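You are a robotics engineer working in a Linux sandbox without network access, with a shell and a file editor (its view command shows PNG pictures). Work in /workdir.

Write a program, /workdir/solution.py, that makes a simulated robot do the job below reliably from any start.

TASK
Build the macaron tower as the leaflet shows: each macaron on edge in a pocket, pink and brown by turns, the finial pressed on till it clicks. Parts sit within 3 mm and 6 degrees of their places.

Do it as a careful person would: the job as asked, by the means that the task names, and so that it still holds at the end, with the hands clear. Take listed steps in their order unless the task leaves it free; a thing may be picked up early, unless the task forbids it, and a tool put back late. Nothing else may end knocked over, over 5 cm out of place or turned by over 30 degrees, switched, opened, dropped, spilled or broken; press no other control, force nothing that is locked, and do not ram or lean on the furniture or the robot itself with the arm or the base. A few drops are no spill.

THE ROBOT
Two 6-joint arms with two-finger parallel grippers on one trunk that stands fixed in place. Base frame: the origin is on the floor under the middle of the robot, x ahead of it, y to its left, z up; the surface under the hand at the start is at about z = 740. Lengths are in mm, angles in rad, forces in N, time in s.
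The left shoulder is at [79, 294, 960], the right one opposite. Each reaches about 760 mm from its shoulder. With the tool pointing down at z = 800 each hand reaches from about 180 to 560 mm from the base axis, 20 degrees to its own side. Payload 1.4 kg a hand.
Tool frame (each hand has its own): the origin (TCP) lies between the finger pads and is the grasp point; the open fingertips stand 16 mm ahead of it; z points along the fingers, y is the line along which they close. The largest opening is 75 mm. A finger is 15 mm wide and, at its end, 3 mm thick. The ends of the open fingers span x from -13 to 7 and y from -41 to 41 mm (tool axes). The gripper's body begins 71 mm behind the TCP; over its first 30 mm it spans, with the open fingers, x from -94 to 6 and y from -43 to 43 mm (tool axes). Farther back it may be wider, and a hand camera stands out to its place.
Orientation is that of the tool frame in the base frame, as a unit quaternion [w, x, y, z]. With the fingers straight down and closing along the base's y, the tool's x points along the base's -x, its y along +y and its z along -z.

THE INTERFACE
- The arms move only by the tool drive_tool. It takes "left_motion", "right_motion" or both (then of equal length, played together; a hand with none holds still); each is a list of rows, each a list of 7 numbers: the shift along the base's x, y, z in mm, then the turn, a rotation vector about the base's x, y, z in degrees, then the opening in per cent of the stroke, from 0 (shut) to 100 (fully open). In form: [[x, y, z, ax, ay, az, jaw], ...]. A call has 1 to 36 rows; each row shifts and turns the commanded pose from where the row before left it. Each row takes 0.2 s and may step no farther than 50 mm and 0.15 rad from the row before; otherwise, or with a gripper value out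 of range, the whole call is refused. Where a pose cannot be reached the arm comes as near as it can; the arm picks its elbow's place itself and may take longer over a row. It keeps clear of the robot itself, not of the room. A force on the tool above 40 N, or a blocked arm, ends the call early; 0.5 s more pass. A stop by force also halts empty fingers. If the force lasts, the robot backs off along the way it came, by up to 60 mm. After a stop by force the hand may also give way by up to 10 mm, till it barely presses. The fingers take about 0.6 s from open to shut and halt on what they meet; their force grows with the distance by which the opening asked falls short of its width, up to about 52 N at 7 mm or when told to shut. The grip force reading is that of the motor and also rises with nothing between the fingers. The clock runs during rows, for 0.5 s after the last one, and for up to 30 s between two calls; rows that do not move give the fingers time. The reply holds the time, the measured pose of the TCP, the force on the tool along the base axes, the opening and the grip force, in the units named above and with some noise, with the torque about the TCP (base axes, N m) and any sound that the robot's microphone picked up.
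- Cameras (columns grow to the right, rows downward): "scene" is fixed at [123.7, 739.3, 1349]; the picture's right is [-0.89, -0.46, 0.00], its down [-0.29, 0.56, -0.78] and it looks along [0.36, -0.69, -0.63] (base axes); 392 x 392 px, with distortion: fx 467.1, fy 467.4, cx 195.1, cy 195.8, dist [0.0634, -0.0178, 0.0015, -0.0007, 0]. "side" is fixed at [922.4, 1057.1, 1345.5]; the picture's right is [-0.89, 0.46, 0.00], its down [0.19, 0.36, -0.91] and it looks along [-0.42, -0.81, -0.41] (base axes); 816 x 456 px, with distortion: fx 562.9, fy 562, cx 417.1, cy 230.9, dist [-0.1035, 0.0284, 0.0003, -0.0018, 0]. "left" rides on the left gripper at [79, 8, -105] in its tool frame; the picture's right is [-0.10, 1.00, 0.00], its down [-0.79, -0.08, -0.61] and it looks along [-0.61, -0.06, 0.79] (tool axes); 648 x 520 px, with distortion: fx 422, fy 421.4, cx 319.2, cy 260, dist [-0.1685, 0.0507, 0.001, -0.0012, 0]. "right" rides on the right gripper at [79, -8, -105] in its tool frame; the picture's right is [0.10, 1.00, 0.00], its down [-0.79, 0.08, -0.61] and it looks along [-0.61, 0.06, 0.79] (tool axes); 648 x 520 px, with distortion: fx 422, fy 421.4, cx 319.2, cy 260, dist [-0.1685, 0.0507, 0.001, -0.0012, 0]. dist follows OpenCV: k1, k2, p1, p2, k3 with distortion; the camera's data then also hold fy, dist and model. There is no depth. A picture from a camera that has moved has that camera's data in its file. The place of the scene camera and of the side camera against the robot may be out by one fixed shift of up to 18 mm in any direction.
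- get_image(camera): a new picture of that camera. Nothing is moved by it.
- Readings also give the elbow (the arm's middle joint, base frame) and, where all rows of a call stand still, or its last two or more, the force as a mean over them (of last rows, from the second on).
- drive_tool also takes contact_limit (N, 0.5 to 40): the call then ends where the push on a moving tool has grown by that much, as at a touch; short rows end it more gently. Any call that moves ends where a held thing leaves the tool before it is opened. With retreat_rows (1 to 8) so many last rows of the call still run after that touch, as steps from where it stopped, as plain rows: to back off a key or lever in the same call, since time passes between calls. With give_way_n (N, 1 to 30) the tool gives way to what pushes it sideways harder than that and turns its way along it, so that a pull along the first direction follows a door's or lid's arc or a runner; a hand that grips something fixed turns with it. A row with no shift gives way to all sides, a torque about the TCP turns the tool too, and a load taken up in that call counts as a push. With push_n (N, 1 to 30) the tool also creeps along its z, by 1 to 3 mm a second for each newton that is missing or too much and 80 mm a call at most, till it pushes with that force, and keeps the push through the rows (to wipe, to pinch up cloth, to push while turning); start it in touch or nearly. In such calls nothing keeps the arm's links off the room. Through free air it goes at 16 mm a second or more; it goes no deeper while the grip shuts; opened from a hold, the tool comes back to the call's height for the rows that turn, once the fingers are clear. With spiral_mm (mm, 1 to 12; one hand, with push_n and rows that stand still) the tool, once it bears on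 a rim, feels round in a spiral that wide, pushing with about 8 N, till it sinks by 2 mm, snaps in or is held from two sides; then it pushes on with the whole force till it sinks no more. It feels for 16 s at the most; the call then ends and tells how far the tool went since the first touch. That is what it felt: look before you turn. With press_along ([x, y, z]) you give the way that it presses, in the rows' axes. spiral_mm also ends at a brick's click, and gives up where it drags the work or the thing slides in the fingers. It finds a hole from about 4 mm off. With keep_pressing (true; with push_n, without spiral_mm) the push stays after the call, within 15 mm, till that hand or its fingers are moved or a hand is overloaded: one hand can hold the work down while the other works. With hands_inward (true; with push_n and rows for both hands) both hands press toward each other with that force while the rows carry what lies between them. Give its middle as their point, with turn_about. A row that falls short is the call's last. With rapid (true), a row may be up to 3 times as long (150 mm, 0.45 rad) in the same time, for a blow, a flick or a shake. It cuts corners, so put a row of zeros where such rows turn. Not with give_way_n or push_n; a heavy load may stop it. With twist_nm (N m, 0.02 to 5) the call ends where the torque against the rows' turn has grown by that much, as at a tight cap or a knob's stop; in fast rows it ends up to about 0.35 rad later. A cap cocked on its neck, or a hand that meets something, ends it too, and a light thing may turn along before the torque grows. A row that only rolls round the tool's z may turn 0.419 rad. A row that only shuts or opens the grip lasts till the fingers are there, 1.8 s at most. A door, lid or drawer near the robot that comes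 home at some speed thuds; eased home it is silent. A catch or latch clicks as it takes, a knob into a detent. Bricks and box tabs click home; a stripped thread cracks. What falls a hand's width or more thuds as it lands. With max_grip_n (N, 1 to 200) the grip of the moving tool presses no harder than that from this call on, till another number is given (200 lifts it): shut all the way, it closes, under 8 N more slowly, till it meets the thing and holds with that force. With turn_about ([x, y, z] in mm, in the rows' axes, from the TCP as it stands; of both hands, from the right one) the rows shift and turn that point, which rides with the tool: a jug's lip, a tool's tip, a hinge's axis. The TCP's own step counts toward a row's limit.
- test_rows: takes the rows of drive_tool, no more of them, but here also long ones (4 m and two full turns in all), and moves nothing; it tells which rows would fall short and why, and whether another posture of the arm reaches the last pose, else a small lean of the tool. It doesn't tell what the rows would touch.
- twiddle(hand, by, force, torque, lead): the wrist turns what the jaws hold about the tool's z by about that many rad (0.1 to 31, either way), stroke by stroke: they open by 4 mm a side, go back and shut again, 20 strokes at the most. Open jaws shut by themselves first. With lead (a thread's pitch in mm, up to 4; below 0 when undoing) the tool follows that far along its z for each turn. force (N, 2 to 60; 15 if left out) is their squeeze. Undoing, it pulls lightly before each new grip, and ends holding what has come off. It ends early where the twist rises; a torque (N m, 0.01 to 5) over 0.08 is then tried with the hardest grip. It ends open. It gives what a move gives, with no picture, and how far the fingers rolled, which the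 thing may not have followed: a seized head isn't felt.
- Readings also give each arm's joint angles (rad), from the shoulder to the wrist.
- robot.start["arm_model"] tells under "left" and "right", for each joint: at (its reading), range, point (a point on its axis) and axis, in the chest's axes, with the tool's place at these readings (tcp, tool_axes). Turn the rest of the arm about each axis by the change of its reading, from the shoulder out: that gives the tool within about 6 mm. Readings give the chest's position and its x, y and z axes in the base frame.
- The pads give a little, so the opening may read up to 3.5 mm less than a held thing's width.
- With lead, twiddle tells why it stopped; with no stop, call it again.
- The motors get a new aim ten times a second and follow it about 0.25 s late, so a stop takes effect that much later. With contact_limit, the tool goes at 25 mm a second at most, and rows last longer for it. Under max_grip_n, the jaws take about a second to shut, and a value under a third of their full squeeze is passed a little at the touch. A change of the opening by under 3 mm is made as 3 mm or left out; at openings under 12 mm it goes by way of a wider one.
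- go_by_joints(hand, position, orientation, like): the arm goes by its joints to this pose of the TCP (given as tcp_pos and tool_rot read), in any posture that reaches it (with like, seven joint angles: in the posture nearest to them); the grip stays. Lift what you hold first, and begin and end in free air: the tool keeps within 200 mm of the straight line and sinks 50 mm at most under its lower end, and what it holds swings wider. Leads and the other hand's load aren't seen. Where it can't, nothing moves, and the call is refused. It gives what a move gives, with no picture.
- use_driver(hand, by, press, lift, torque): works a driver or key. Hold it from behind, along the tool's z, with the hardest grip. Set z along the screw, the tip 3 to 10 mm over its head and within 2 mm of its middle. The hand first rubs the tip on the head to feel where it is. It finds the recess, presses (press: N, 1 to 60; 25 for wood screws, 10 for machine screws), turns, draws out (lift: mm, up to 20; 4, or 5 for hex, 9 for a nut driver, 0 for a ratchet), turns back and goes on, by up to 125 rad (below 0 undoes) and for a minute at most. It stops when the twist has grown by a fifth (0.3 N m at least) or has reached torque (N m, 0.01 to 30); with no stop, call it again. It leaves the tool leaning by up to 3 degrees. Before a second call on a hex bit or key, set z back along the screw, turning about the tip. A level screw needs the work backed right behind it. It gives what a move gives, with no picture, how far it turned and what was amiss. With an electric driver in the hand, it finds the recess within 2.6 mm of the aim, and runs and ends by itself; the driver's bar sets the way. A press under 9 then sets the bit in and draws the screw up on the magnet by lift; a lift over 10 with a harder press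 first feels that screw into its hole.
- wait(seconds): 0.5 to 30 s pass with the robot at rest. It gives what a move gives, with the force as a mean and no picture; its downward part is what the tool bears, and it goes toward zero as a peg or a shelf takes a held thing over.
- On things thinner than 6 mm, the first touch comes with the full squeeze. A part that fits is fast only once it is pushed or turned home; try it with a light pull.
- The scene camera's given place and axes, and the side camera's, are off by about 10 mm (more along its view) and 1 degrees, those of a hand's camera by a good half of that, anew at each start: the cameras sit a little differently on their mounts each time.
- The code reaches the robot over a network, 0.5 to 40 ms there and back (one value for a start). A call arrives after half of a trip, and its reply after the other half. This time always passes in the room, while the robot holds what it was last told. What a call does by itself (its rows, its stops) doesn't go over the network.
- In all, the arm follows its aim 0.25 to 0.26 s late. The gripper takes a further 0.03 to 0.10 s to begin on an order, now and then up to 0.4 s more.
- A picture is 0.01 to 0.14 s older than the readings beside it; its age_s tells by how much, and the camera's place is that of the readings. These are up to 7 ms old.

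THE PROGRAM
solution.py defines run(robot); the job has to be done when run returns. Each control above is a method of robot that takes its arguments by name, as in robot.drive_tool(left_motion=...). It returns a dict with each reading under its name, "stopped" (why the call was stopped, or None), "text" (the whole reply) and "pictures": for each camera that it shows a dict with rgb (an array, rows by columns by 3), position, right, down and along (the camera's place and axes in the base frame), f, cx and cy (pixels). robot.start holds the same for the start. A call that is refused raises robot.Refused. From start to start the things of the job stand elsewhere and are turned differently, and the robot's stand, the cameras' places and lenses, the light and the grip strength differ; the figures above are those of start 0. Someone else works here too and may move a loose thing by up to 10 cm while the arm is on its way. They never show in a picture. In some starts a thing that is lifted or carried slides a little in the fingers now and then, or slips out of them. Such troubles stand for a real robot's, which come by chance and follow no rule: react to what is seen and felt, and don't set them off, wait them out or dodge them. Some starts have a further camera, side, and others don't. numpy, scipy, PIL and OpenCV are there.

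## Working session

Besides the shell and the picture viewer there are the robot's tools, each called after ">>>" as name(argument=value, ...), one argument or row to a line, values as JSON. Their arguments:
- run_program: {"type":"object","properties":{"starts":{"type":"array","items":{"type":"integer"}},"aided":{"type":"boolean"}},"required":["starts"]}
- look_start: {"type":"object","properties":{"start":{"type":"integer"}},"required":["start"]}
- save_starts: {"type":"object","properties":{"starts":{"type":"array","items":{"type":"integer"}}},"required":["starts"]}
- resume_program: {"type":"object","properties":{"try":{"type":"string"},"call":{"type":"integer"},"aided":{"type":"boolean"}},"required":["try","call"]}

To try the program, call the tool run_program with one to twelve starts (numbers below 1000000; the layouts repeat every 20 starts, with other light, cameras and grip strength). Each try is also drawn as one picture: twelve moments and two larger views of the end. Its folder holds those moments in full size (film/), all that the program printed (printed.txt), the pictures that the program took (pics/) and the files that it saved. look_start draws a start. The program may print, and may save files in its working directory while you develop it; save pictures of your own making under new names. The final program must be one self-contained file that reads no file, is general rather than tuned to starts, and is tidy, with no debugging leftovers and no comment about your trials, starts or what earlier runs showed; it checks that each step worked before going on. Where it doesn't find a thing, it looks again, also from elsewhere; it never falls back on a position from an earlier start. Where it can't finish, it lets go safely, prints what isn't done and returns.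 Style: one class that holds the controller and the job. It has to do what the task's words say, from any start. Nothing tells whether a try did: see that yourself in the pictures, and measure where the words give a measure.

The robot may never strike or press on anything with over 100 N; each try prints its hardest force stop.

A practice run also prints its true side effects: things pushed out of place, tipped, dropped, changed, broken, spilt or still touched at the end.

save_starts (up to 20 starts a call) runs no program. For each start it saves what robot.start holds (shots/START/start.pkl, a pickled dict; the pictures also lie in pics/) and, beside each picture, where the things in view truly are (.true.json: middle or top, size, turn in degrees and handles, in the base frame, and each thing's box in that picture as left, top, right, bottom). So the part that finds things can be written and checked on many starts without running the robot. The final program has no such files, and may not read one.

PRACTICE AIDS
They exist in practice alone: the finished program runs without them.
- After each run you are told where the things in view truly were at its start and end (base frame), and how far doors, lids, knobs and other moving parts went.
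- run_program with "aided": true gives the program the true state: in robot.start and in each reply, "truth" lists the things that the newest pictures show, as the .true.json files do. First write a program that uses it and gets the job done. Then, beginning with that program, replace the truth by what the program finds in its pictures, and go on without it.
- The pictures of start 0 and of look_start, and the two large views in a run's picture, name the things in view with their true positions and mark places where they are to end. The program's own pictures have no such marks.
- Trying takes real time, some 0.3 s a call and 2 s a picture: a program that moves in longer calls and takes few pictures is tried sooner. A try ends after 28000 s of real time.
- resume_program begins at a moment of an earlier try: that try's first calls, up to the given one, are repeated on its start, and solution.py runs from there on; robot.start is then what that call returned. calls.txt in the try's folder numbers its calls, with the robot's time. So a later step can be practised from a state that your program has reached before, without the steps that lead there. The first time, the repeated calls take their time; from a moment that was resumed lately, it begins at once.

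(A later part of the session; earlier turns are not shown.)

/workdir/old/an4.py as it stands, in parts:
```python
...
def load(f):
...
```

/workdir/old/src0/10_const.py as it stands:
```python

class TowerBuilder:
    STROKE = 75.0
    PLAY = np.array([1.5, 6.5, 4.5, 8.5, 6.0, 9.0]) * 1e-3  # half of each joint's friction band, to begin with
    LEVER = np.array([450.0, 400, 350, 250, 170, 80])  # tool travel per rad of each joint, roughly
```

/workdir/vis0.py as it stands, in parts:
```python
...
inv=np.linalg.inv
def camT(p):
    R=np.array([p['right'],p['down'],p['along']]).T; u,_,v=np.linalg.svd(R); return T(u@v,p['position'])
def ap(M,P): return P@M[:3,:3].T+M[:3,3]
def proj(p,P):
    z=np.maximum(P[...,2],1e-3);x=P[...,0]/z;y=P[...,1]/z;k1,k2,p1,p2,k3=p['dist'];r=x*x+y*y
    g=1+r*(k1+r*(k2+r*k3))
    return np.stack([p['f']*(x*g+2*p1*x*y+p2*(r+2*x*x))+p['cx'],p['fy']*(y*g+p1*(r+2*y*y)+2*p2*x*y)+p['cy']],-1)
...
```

View /workdir/v/a.jpg

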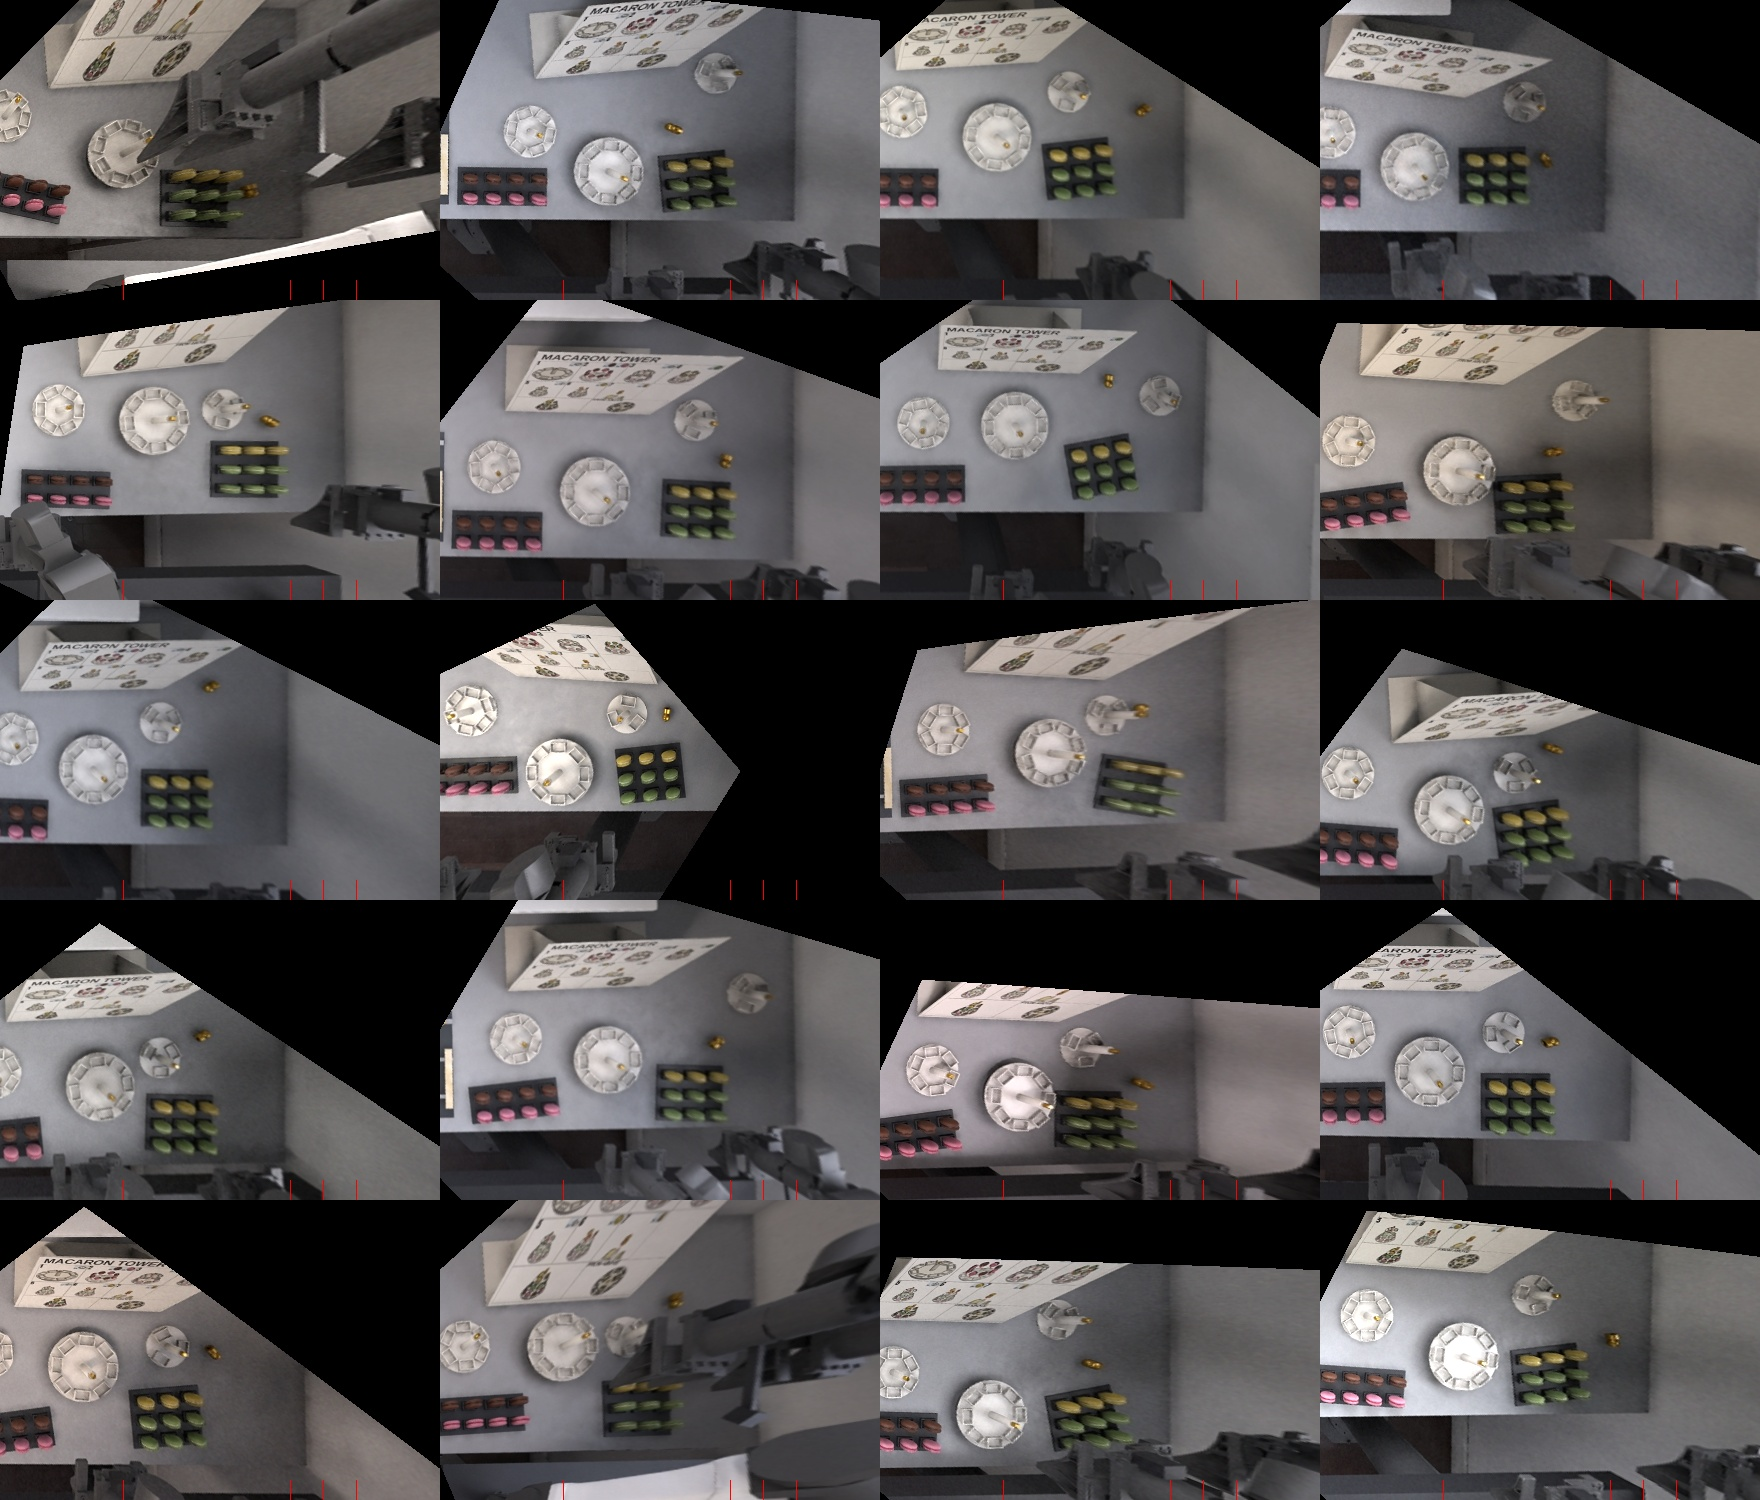

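```bash
cd /workdir
cat > t4.py <<'EOF'
from core import *
import pickle,json
import vis0 as V
ims=[]
for s,wall in((2,-545),(16,-455),(5,-690),(8,-490)):
    st=pickle.load(open(f'shots/{s}/start.pkl','rb'));p=st['pictures']['side']
    im=cv2.resize(p['rgb'][...,::-1],None,fx=1,fy=1).copy()
    for y,z,c in((wall,740,(0,0,255)),(wall,1000,(0,255,0)),(wall,1100,(255,0,0)),(wall+60,1100,(0,255,255))):
        P=np.array([(x,y,z) for x in range(0,900,100)],float)
        for u in V.proj(p,V.ap(inv(V.camT(p)),P)): cv2.circle(im,tuple(u.round().astype(int)),2,c,-1)
    ims.append(cv2.resize(im,(880,int(880*im.shape[0]/im.shape[1])))[:490]);print(p['position'])
h=min(i.shape[0] for i in ims);ims=[i[:h] for i in ims]
cv2.imwrite('v/a.jpg',np.vstack([np.hstack(ims[:2]),np.hstack(ims[2:])]))
EOF
python3 t4.py
```

```text
[ 125.4  801.3 1269.4]
[ -56.5  849.  1200. ]
[  78.8  748.3 1204.9]
[  29.7  918.5 1195.5]
```

View /workdir/v/a.jpg

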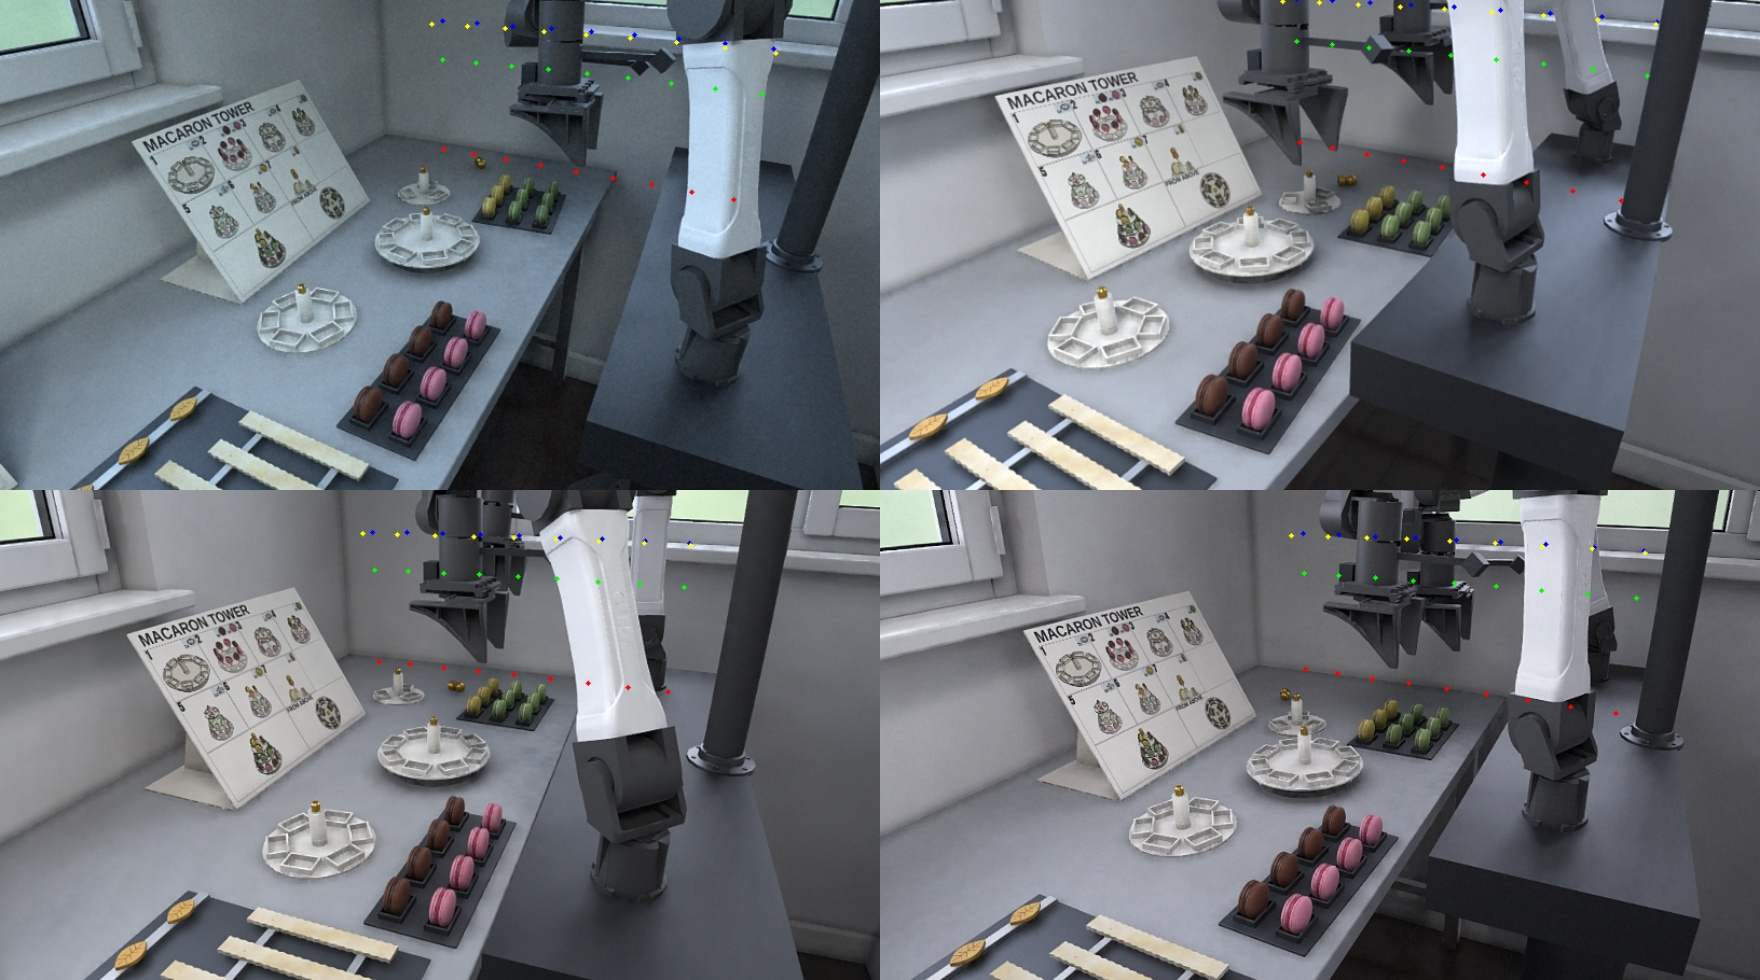

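```bash
cd /workdir && ls && cat mk.sh && wc -l src/* dev.py
```

```text
an5.py
an6.py
core.py
dbg.py
dev.py
e5.py
fit2.py
fit4.py
kin.py
lay.py
lib0.py
m.py
mk.sh
old
pics
pl.py
runs
shots
solution.py
src
start0
t1.py
t2.py
t3.py
t4.py
v
vis0.py
#!/bin/bash
# usage: mk.sh [extra files]  -> solution.py ; core.py is the class alone (for offline work)
cd /workdir; cat src/[0-8]*.py > core.py
if [ $# -gt 0 ]; then cat core.py "$@" > solution.py; else cat src/*.py > solution.py; fi
python3 -c "import ast;ast.parse(open('solution.py').read())"
   96 src/00_head.py
   25 src/10_const.py
   92 src/20_arm.py
   93 src/30_move.py
  221 src/40_see.py
   28 src/50_find.py
   81 src/60_calib.py
   27 dev.py
  663 total
```

```bash
cd /workdir && cat src/00_head.py src/10_const.py src/20_arm.py src/30_move.py
```

```text
"""Builds the macaron tower of the leaflet with two soft arms and their hand cameras.

Lengths are in mm, angles in rad and poses are 4 x 4 matrices. Every part is a body of
revolution about its own z axis. The joint readings only bring a hand near its work: each
grasp and each placing is steered by fitting the known shapes to that hand's pictures.
"""
import itertools
from types import SimpleNamespace

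import cv2
import numpy as np
from numpy.linalg import inv, norm
from scipy.optimize import least_squares

X, Y, Z = np.eye(3)
DEG = np.pi / 180


def frame(turn=(0, 0, 0), place=(0, 0, 0)):
    """A pose from a rotation vector (or matrix) and a position."""
    pose = np.eye(4)
    turn = np.asarray(turn, float)
    pose[:3, :3] = turn if turn.ndim == 2 else cv2.Rodrigues(turn)[0]
    pose[:3, 3] = place
    return pose


def shift(*place):
    return frame(place=np.ravel(place))


def gap(a, b):
    """Shift and turn, along the outer axes, that lead from pose a to pose b."""
    return np.r_[b[:3, 3] - a[:3, 3], cv2.Rodrigues(b[:3, :3] @ a[:3, :3].T)[0].ravel()]


def moved(pose, step):
    """The pose after such a shift and turn."""
    return frame(frame(step[3:])[:3, :3] @ pose[:3, :3], pose[:3, 3] + step[:3])


def apply(pose, points):
    return np.asarray(points, float) @ pose[:3, :3].T + pose[:3, 3]


def unit(v):
    return v / (norm(v, axis=-1, keepdims=True) + 1e-12)


def heading(v):
    return np.arctan2(v[1], v[0])


def wrap(angle, period=2 * np.pi):
    return (angle + period / 2) % period - period / 2


def pointing(place, yaw=0.0, lean=0.0, roll=0.0):
    """Tool pose with the fingers down and tipped by lean toward yaw; unrolled, its camera trails behind."""
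    return shift(place) @ frame(yaw * Z) @ frame((np.pi - lean) * Y) @ frame(-roll * Z)


def lying(place, yaw):
    """Pose of a body whose axis is level and points along yaw."""
    return shift(place) @ frame(yaw * Z) @ frame(np.pi / 2 * Y)


def blur(image, sigma):
    return cv2.GaussianBlur(image, (0, 0), sigma)


def sample(image, pixels):
    """Image values between the pixels."""
    at = np.clip(pixels, -9, 9999).astype(np.float32).reshape(-1, pixels.shape[-2], 2)
    return cv2.remap(image, at, None, cv2.INTER_LINEAR, borderMode=cv2.BORDER_REPLICATE).reshape(pixels.shape[:-1])


def solid(*profile):
    """A convex body of revolution from its (radius, height) corners, listed upward."""
    corners = np.array([(0, profile[0][1]), *profile, (0, profile[-1][1])], float)
    sides = np.diff(corners, axis=0)
    normals = unit(sides @ [[0, -1], [1, 0]])
    ring = np.exp(2j * np.pi * np.arange(48) / 48)
    skin = np.array([(r * at.real, r * at.imag, z) for r, z in profile for at in ring])
    return SimpleNamespace(normals=normals, offsets=(normals * corners[:-1]).sum(1), skin=skin,
                           size=norm(corners, axis=1).max())


def post(radius, low, high):
    return solid((radius, low), (radius, high))


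def ball(radius, height, squash=1.0):
    return solid(*[(radius * np.cos(a), height + squash * radius * np.sin(a)) for a in np.linspace(-1.45, 1.45, 13)])


class TowerBuilder:
    STROKE = 75.0
    LEVER = np.array([450.0, 400, 350, 250, 170, 80])  # tool travel per rad of each joint, roughly

    # The tiers, measured from the top of their plates. Pockets lie on a ring, the first one along x.
    TIERS = {"large tier": dict(pockets=8, ring=76.0, rim=98.0, base=25.0),
             "medium tier": dict(pockets=6, ring=56.0, rim=77.0, base=3.0),
             "small tier": dict(pockets=3, ring=38.0, rim=59.0, base=3.0)}
    POCKET, WALL, WALL_TOP = (12.2, 19.4), 2.5, 9.0  # inner half sizes along and across the ring's radius
    COLUMN, COLUMN_TOP, PEG_TOP = 11.0, 51.0, 65.0
    RADIUS, THICK, TRAY_FLOOR = 20.5, 22.0, 4.0  # of a macaron, and where it stands in its tray
    HUES = {"pink": 16 * DEG, "brown": 41 * DEG, "gold": 70 * DEG, "yellow": 78 * DEG, "green": 112 * DEG}

    # A finger's cross sections: tool z, x of its far edge, thickness. Its near side is flat.
    FINGER = np.array([(16, -3.5, 1.0), (-16.8, -29.2, 6.7), (-45, -51.3, 18.2), (-60, -63, 22.5)])
    FINGER_SIDE = 6.0

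    def __init__(self, robot):
        self.robot = robot
        self.reply = robot.start
        self.random = np.random.default_rng(0)
        self.table = 740.0
        self.things, self.sightings = [], []
        self.left, self.right = self.arms = [self.make_arm(hand) for hand in ("left", "right")]

    # ---------------------------------------------------------------- arm model

    def make_arm(self, hand):
        """The arm's chain, laid out at the posture where its forearm and tool point straight ahead."""
        start = self.robot.start
        model, used = start["arm_model"][hand], [0, 1, 3, 4, 5, 6]
        chest = np.array(start["chest position"])
        at, axes = np.array(model["at"])[used], unit(np.array(model["axis"])[used])
        points = np.array(model["point"])[used] + chest
        zero = np.array([0, 0, np.pi / 2, 0, np.pi / 2, 0])
        turned, pivots, signs = np.eye(4), [], []
        for point, axis, angle, along in zip(points, axes, zero - at, (Z, Y, Y, Y, Z, X)):
            pivots.append(apply(turned, point))
            signs.append(np.sign(turned[:3, :3] @ axis @ along))
            turned = turned @ shift(point) @ frame(axis * angle) @ shift(-point)
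        pivots.append(apply(turned, np.array(model["tcp"]) + chest))
        pivots[4] = pivots[5] = np.array([pivots[4][0], pivots[4][1], pivots[5][2]])
        arm = SimpleNamespace(name=hand, side=1 if hand == "left" else -1, base=pivots[0], zero=zero,
                              links=np.diff(pivots, axis=0) * [1, 0, 1], signs=np.array(signs),
                              limits=np.array(model["range"])[used], errors=np.zeros(16), held=None, grasp=None,
                              jaw=self.STROKE, width=start[hand + "_width"])
        arm.q = self.solve(arm, self.read_pose(arm, start))
        arm.mount = inv(self.read_pose(arm, start)) @ self.camera_pose(start["pictures"][hand])
        arm.eye = arm.mount.copy()
        return arm

    @staticmethod
    def read_pose(arm, reply):
        w, *v = reply[arm.name + "_tool_rot"]
        return frame(2 * np.arctan2(norm(v), w) * unit(np.array(v)), reply[arm.name + "_tcp_pos"])

    @staticmethod
    def camera_pose(picture):
        u, _, v = np.linalg.svd(np.array([picture["right"], picture["down"], picture["along"]]).T)
        return frame(u @ v, picture["position"])

    @staticmethod
    def chain(arm, q):
        """Tool pose, joint axes and joint places of the ideal arm at the joint angles q."""
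        turn, place, axes, places = np.eye(3), arm.base, [], []
        for axis, sign, angle, link in zip((Z, Y, Y, Y, Z, X), arm.signs, q - arm.zero, arm.links):
            axes.append(turn @ axis * sign)
            places.append(place)
            turn = turn @ cv2.Rodrigues(axis * sign * angle)[0]
            place = place + turn @ link
        return frame(turn @ np.array([[0, 0, 1], [0, 1, 0], [-1, 0, 0]]), place), np.array(axes), np.array(places)

    @staticmethod
    def solve(arm, tool):
        """Joint angles of the ideal arm for a tool pose; beyond its reach the elbow is straight."""
        turn = tool[:3, :3] @ np.array([[0, 0, -1], [0, 1, 0], [1, 0, 0]])
        wrist = tool[:3, 3] - turn @ arm.links[5] - arm.base
        yaw = heading(wrist)
        c, s = np.cos(yaw), np.sin(yaw)
        rest = np.array([[c, s, 0], [-s, c, 0], [0, 0, 1]]) @ turn
        pitch = np.arctan2(-rest[2, 0], rest[0, 0])
        offset, upper, fore, last = arm.links[:4, 0] - 1j * arm.links[:4, 2]
        span = np.hypot(*wrist[:2]) - 1j * wrist[2] - offset - last * np.exp(1j * pitch)
        bend = (abs(span) ** 2 - abs(upper) ** 2 - abs(fore) ** 2) / (2 * abs(upper) * abs(fore))
        elbow = np.arccos(min(max(bend, -1), 1)) - np.angle(fore / upper)
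        shoulder = np.angle(span) - np.angle(upper + fore * np.exp(1j * elbow))
        angles = [yaw, wrap(shoulder), elbow, wrap(pitch - shoulder - elbow), np.arcsin(min(max(rest[1, 0], -1), 1)),
                  np.arctan2(-rest[1, 2], rest[1, 1])]
        return arm.zero + arm.signs * angles

    @staticmethod
    def slack(arm, q):
        """How far the joints are from their limits, and the elbow from being straight."""
        return min((q - arm.limits[:, 0]).min(), (arm.limits[:, 1] - q).min(), (q[2] - 0.55) / 2)

    def weight_torques(self, arm, q):
        """Roughly what gravity asks of the four joints that sag, in N m, beyond a middling posture."""
        tool, axes, places = self.chain(arm, q)
        masses = np.array([1.3, 1.0, 0.5, 0.9])
        middles = np.array([places[1:3].mean(0), places[2:4].mean(0), places[4], apply(tool, (-35, 0, -100))])
        levers = [masses[first:] @ (middles[first:] - places[joint]) for first, joint in ((0, 1), (1, 2), (2, 3), (3, 4))]
        return np.array([axis[1] * lever[0] - axis[0] * lever[1] for axis, lever in zip(axes[1:], levers)]) / 102 - [8.5, 4.5, 0, 0]

    def misreading(self, arm, q, errors):
        """True minus read joint angles: an offset for each joint, and the sag under gravity."""
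        return errors[:6] + np.r_[0, errors[6:10] * self.weight_torques(arm, q), 0]

    def hand_at(self, arm, q=None, errors=None):
        """Where the fingers truly are at these readings."""
        q, errors = arm.q if q is None else q, arm.errors if errors is None else errors
        return self.chain(arm, q + self.misreading(arm, q, errors))[0] @ frame(errors[13:], errors[10:13])

    def readings_for(self, arm, hand):
        """The readings at which the fingers truly are at this pose."""
        true = self.solve(arm, hand @ inv(frame(arm.errors[13:], arm.errors[10:13])))
        return true - self.misreading(arm, true - arm.errors[:6], arm.errors)

    # ---------------------------------------------------------------- motion

    def drive(self, arm, steps, jaw=None, **options):
        """Sends the steps as rows, cut to length; a stop that no option asked for is an error."""
        arm.jaw = arm.jaw if jaw is None else float(np.clip(jaw, 0, self.STROKE))
        rows = []
        for step in np.array(steps, float):
            parts = int(max(norm(step[:3]) / 48, norm(step[3:]) / 0.145)) + 1
            rows += [[*(step[:3] / parts).tolist(), *(step[3:] / parts / DEG).tolist(), arm.jaw / self.STROKE * 100]] * parts
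        for first in range(0, len(rows), 36):
            self.reply = self.robot.drive_tool(**{arm.name + "_motion": rows[first:first + 36]}, **options)
            arm.q, arm.width = self.solve(arm, self.read_pose(arm, self.reply)), self.reply[arm.name + "_width"]
            if self.reply["stopped"] and not {"contact_limit", "push_n"} & set(options):
                raise RuntimeError(f"the {arm.name} arm was stopped: {self.reply['stopped']}")

    def follow(self, arm, path, pace=36.0, rest=2, **options):
        """Runs through these readings from where the arm is, easing in and out; pace is in mm a row."""
        path = np.array([arm.q, *path])
        lengths = np.r_[0, np.cumsum(norm(np.diff(path, axis=0) * self.LEVER * [1, 0.8, 0.6, 0.6, 1.5, 3.2], axis=1) + 1e-6)]
        count = int(lengths[-1] / pace) + 3
        speeds = np.minimum(np.minimum(np.arange(1, count + 1), np.arange(count, 0, -1)), 3)
        marks = np.r_[0, np.cumsum(speeds)] / speeds.sum() * lengths[-1]
        poses = [self.chain(arm, q)[0] for q in np.array([np.interp(marks, lengths, angles) for angles in path.T]).T]
        self.drive(arm, [gap(a, b) for a, b in zip(poses, poses[1:])] + [np.zeros(6)] * rest, **options)

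    def straight(self, arm, start, goal):
        """Readings along the straight line between two poses of the hand."""
        step = gap(start, goal)
        count = int(norm(step[:3]) / 12 + norm(step[3:]) / 0.1) + 1
        return [self.readings_for(arm, moved(start, step * at / count)) for at in range(1, count + 1)]

    def hand_points(self, arm, width):
        """Points on the fingers, the gripper's body and the camera."""
        body = np.mgrid[-94:7:12.5, -48:49:12, -101:-70:30].reshape(3, -1).T
        wrist = [(-44 + 42 * np.cos(a), 42 * np.sin(a), z) for a in np.arange(0, 6.2, 0.52) for z in (-130, -170, -210)]
        camera = apply(arm.mount, np.mgrid[-30:31:15, -24:25:16, -26:5:30].reshape(3, -1).T)
        return np.vstack([self.finger_points(width, np.linspace(16, -68, 13)), body, wrist, camera])

    def clearance(self, hands, points, ignore=()):
        """How near these points of the hand come to the table and the things, at each of its poses."""
        hands = np.array(hands)
        cloud = points @ hands[:, :3, :3].transpose(0, 2, 1) + hands[:, None, :3, 3]
        nearest = cloud[..., 2] - self.table
        for thing in self.things:
            if thing.pose is not None and not any(thing is other for other in ignore):
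                near = norm(cloud - thing.pose[:3, 3], axis=-1) < max(body.size for body in thing.solids) + 30
                nearest[near] = np.minimum(nearest[near], self.distance(cloud[near], [thing]))
        return nearest.min(1)

    def travel(self, arm, goal, rise=0.0, **options):
        """Goes straight up by rise and then to a pose, lifting the arm at its shoulder to clear all things."""
        hand, end = self.hand_at(arm), self.readings_for(arm, goal)
        lead = self.straight(arm, hand, shift(rise * Z) @ hand) if rise else []
        lead = list(itertools.takewhile(lambda q: self.slack(arm, q) > 0, lead))
        begin, points = lead[-1] if lead else arm.q, self.hand_points(arm, max(arm.width, options.get("jaw", 0)))
        if arm.held:
            points = np.vstack([points] + [apply(arm.grasp, body.skin[::3]) for body in arm.held.solids])
        at = np.linspace(0, 1, 25)[:, None]
        across = np.clip(1.4 * at - 0.2, 0, 1)
        for lift in np.arange(0, 0.75, 0.06):
            path = begin + (end - begin) * (across if lift else at) - np.eye(6)[1] * lift * np.minimum(1, 4 * np.minimum(at, 1 - at))
            room = self.clearance([self.hand_at(arm, q) for q in path], points, [arm.held])
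            wanted = np.minimum(20, np.minimum(room[0] + 60 * at, room[-1] + 60 * (1 - at)).ravel() - 2)
            if (room >= wanted).all():
                return self.follow(arm, [*lead, *path[1:]], **options)
        raise RuntimeError(f"the {arm.name} arm has no free way")

    def azimuth(self, arm, point):
        return heading(point - arm.base)

    def watch(self, arm, point, far=250.0, roll=0.0, lean=-0.1, row=150):
        """Brings the camera about that far from the point, seen in this row, and takes a picture."""
        sight = arm.eye[:3, :3] @ unit(np.array([0, (row - 260) / 420, 1]))
        points = self.hand_points(arm, arm.width)
        options = itertools.product(np.arange(-0.6, 0.8, 0.06), np.arange(0, 200, 25), (1, 0.6, 0.3, 0))
        for tip, more, share in sorted(options, key=lambda o: (o[0] / 0.2) ** 2 + (o[1] / 70) ** 2 + 6 * (1 - o[2]) * abs(roll)):
            hand = pointing(point, self.azimuth(arm, point), lean + tip, roll * share) @ shift(-arm.eye[:3, 3] - (far + more) * sight)
            if (self.slack(arm, self.readings_for(arm, hand)) > 0.08 and hand[2, 3] > self.table + self.ceiling
                    and norm((hand[:3, 3] - arm.base)[:2]) > 130 and self.clearance([hand], points, [arm.held])[0] > 25):
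                self.travel(arm, hand)
                return self.look(arm)
        raise RuntimeError(f"the {arm.name} camera can't get a view")

    def park(self, arm):
        """Folds the arm away on its own side."""
        yaw = 0.5 * arm.side
        hand = pointing(np.r_[arm.base[:2] + 210 * np.array([np.cos(yaw), np.sin(yaw)]), self.table + 260], yaw)
        if norm(gap(self.hand_at(arm), hand)[:3]) > 30:
            self.travel(arm, hand, rest=0)

    def other(self, arm):
        return self.left if arm is self.right else self.right
```

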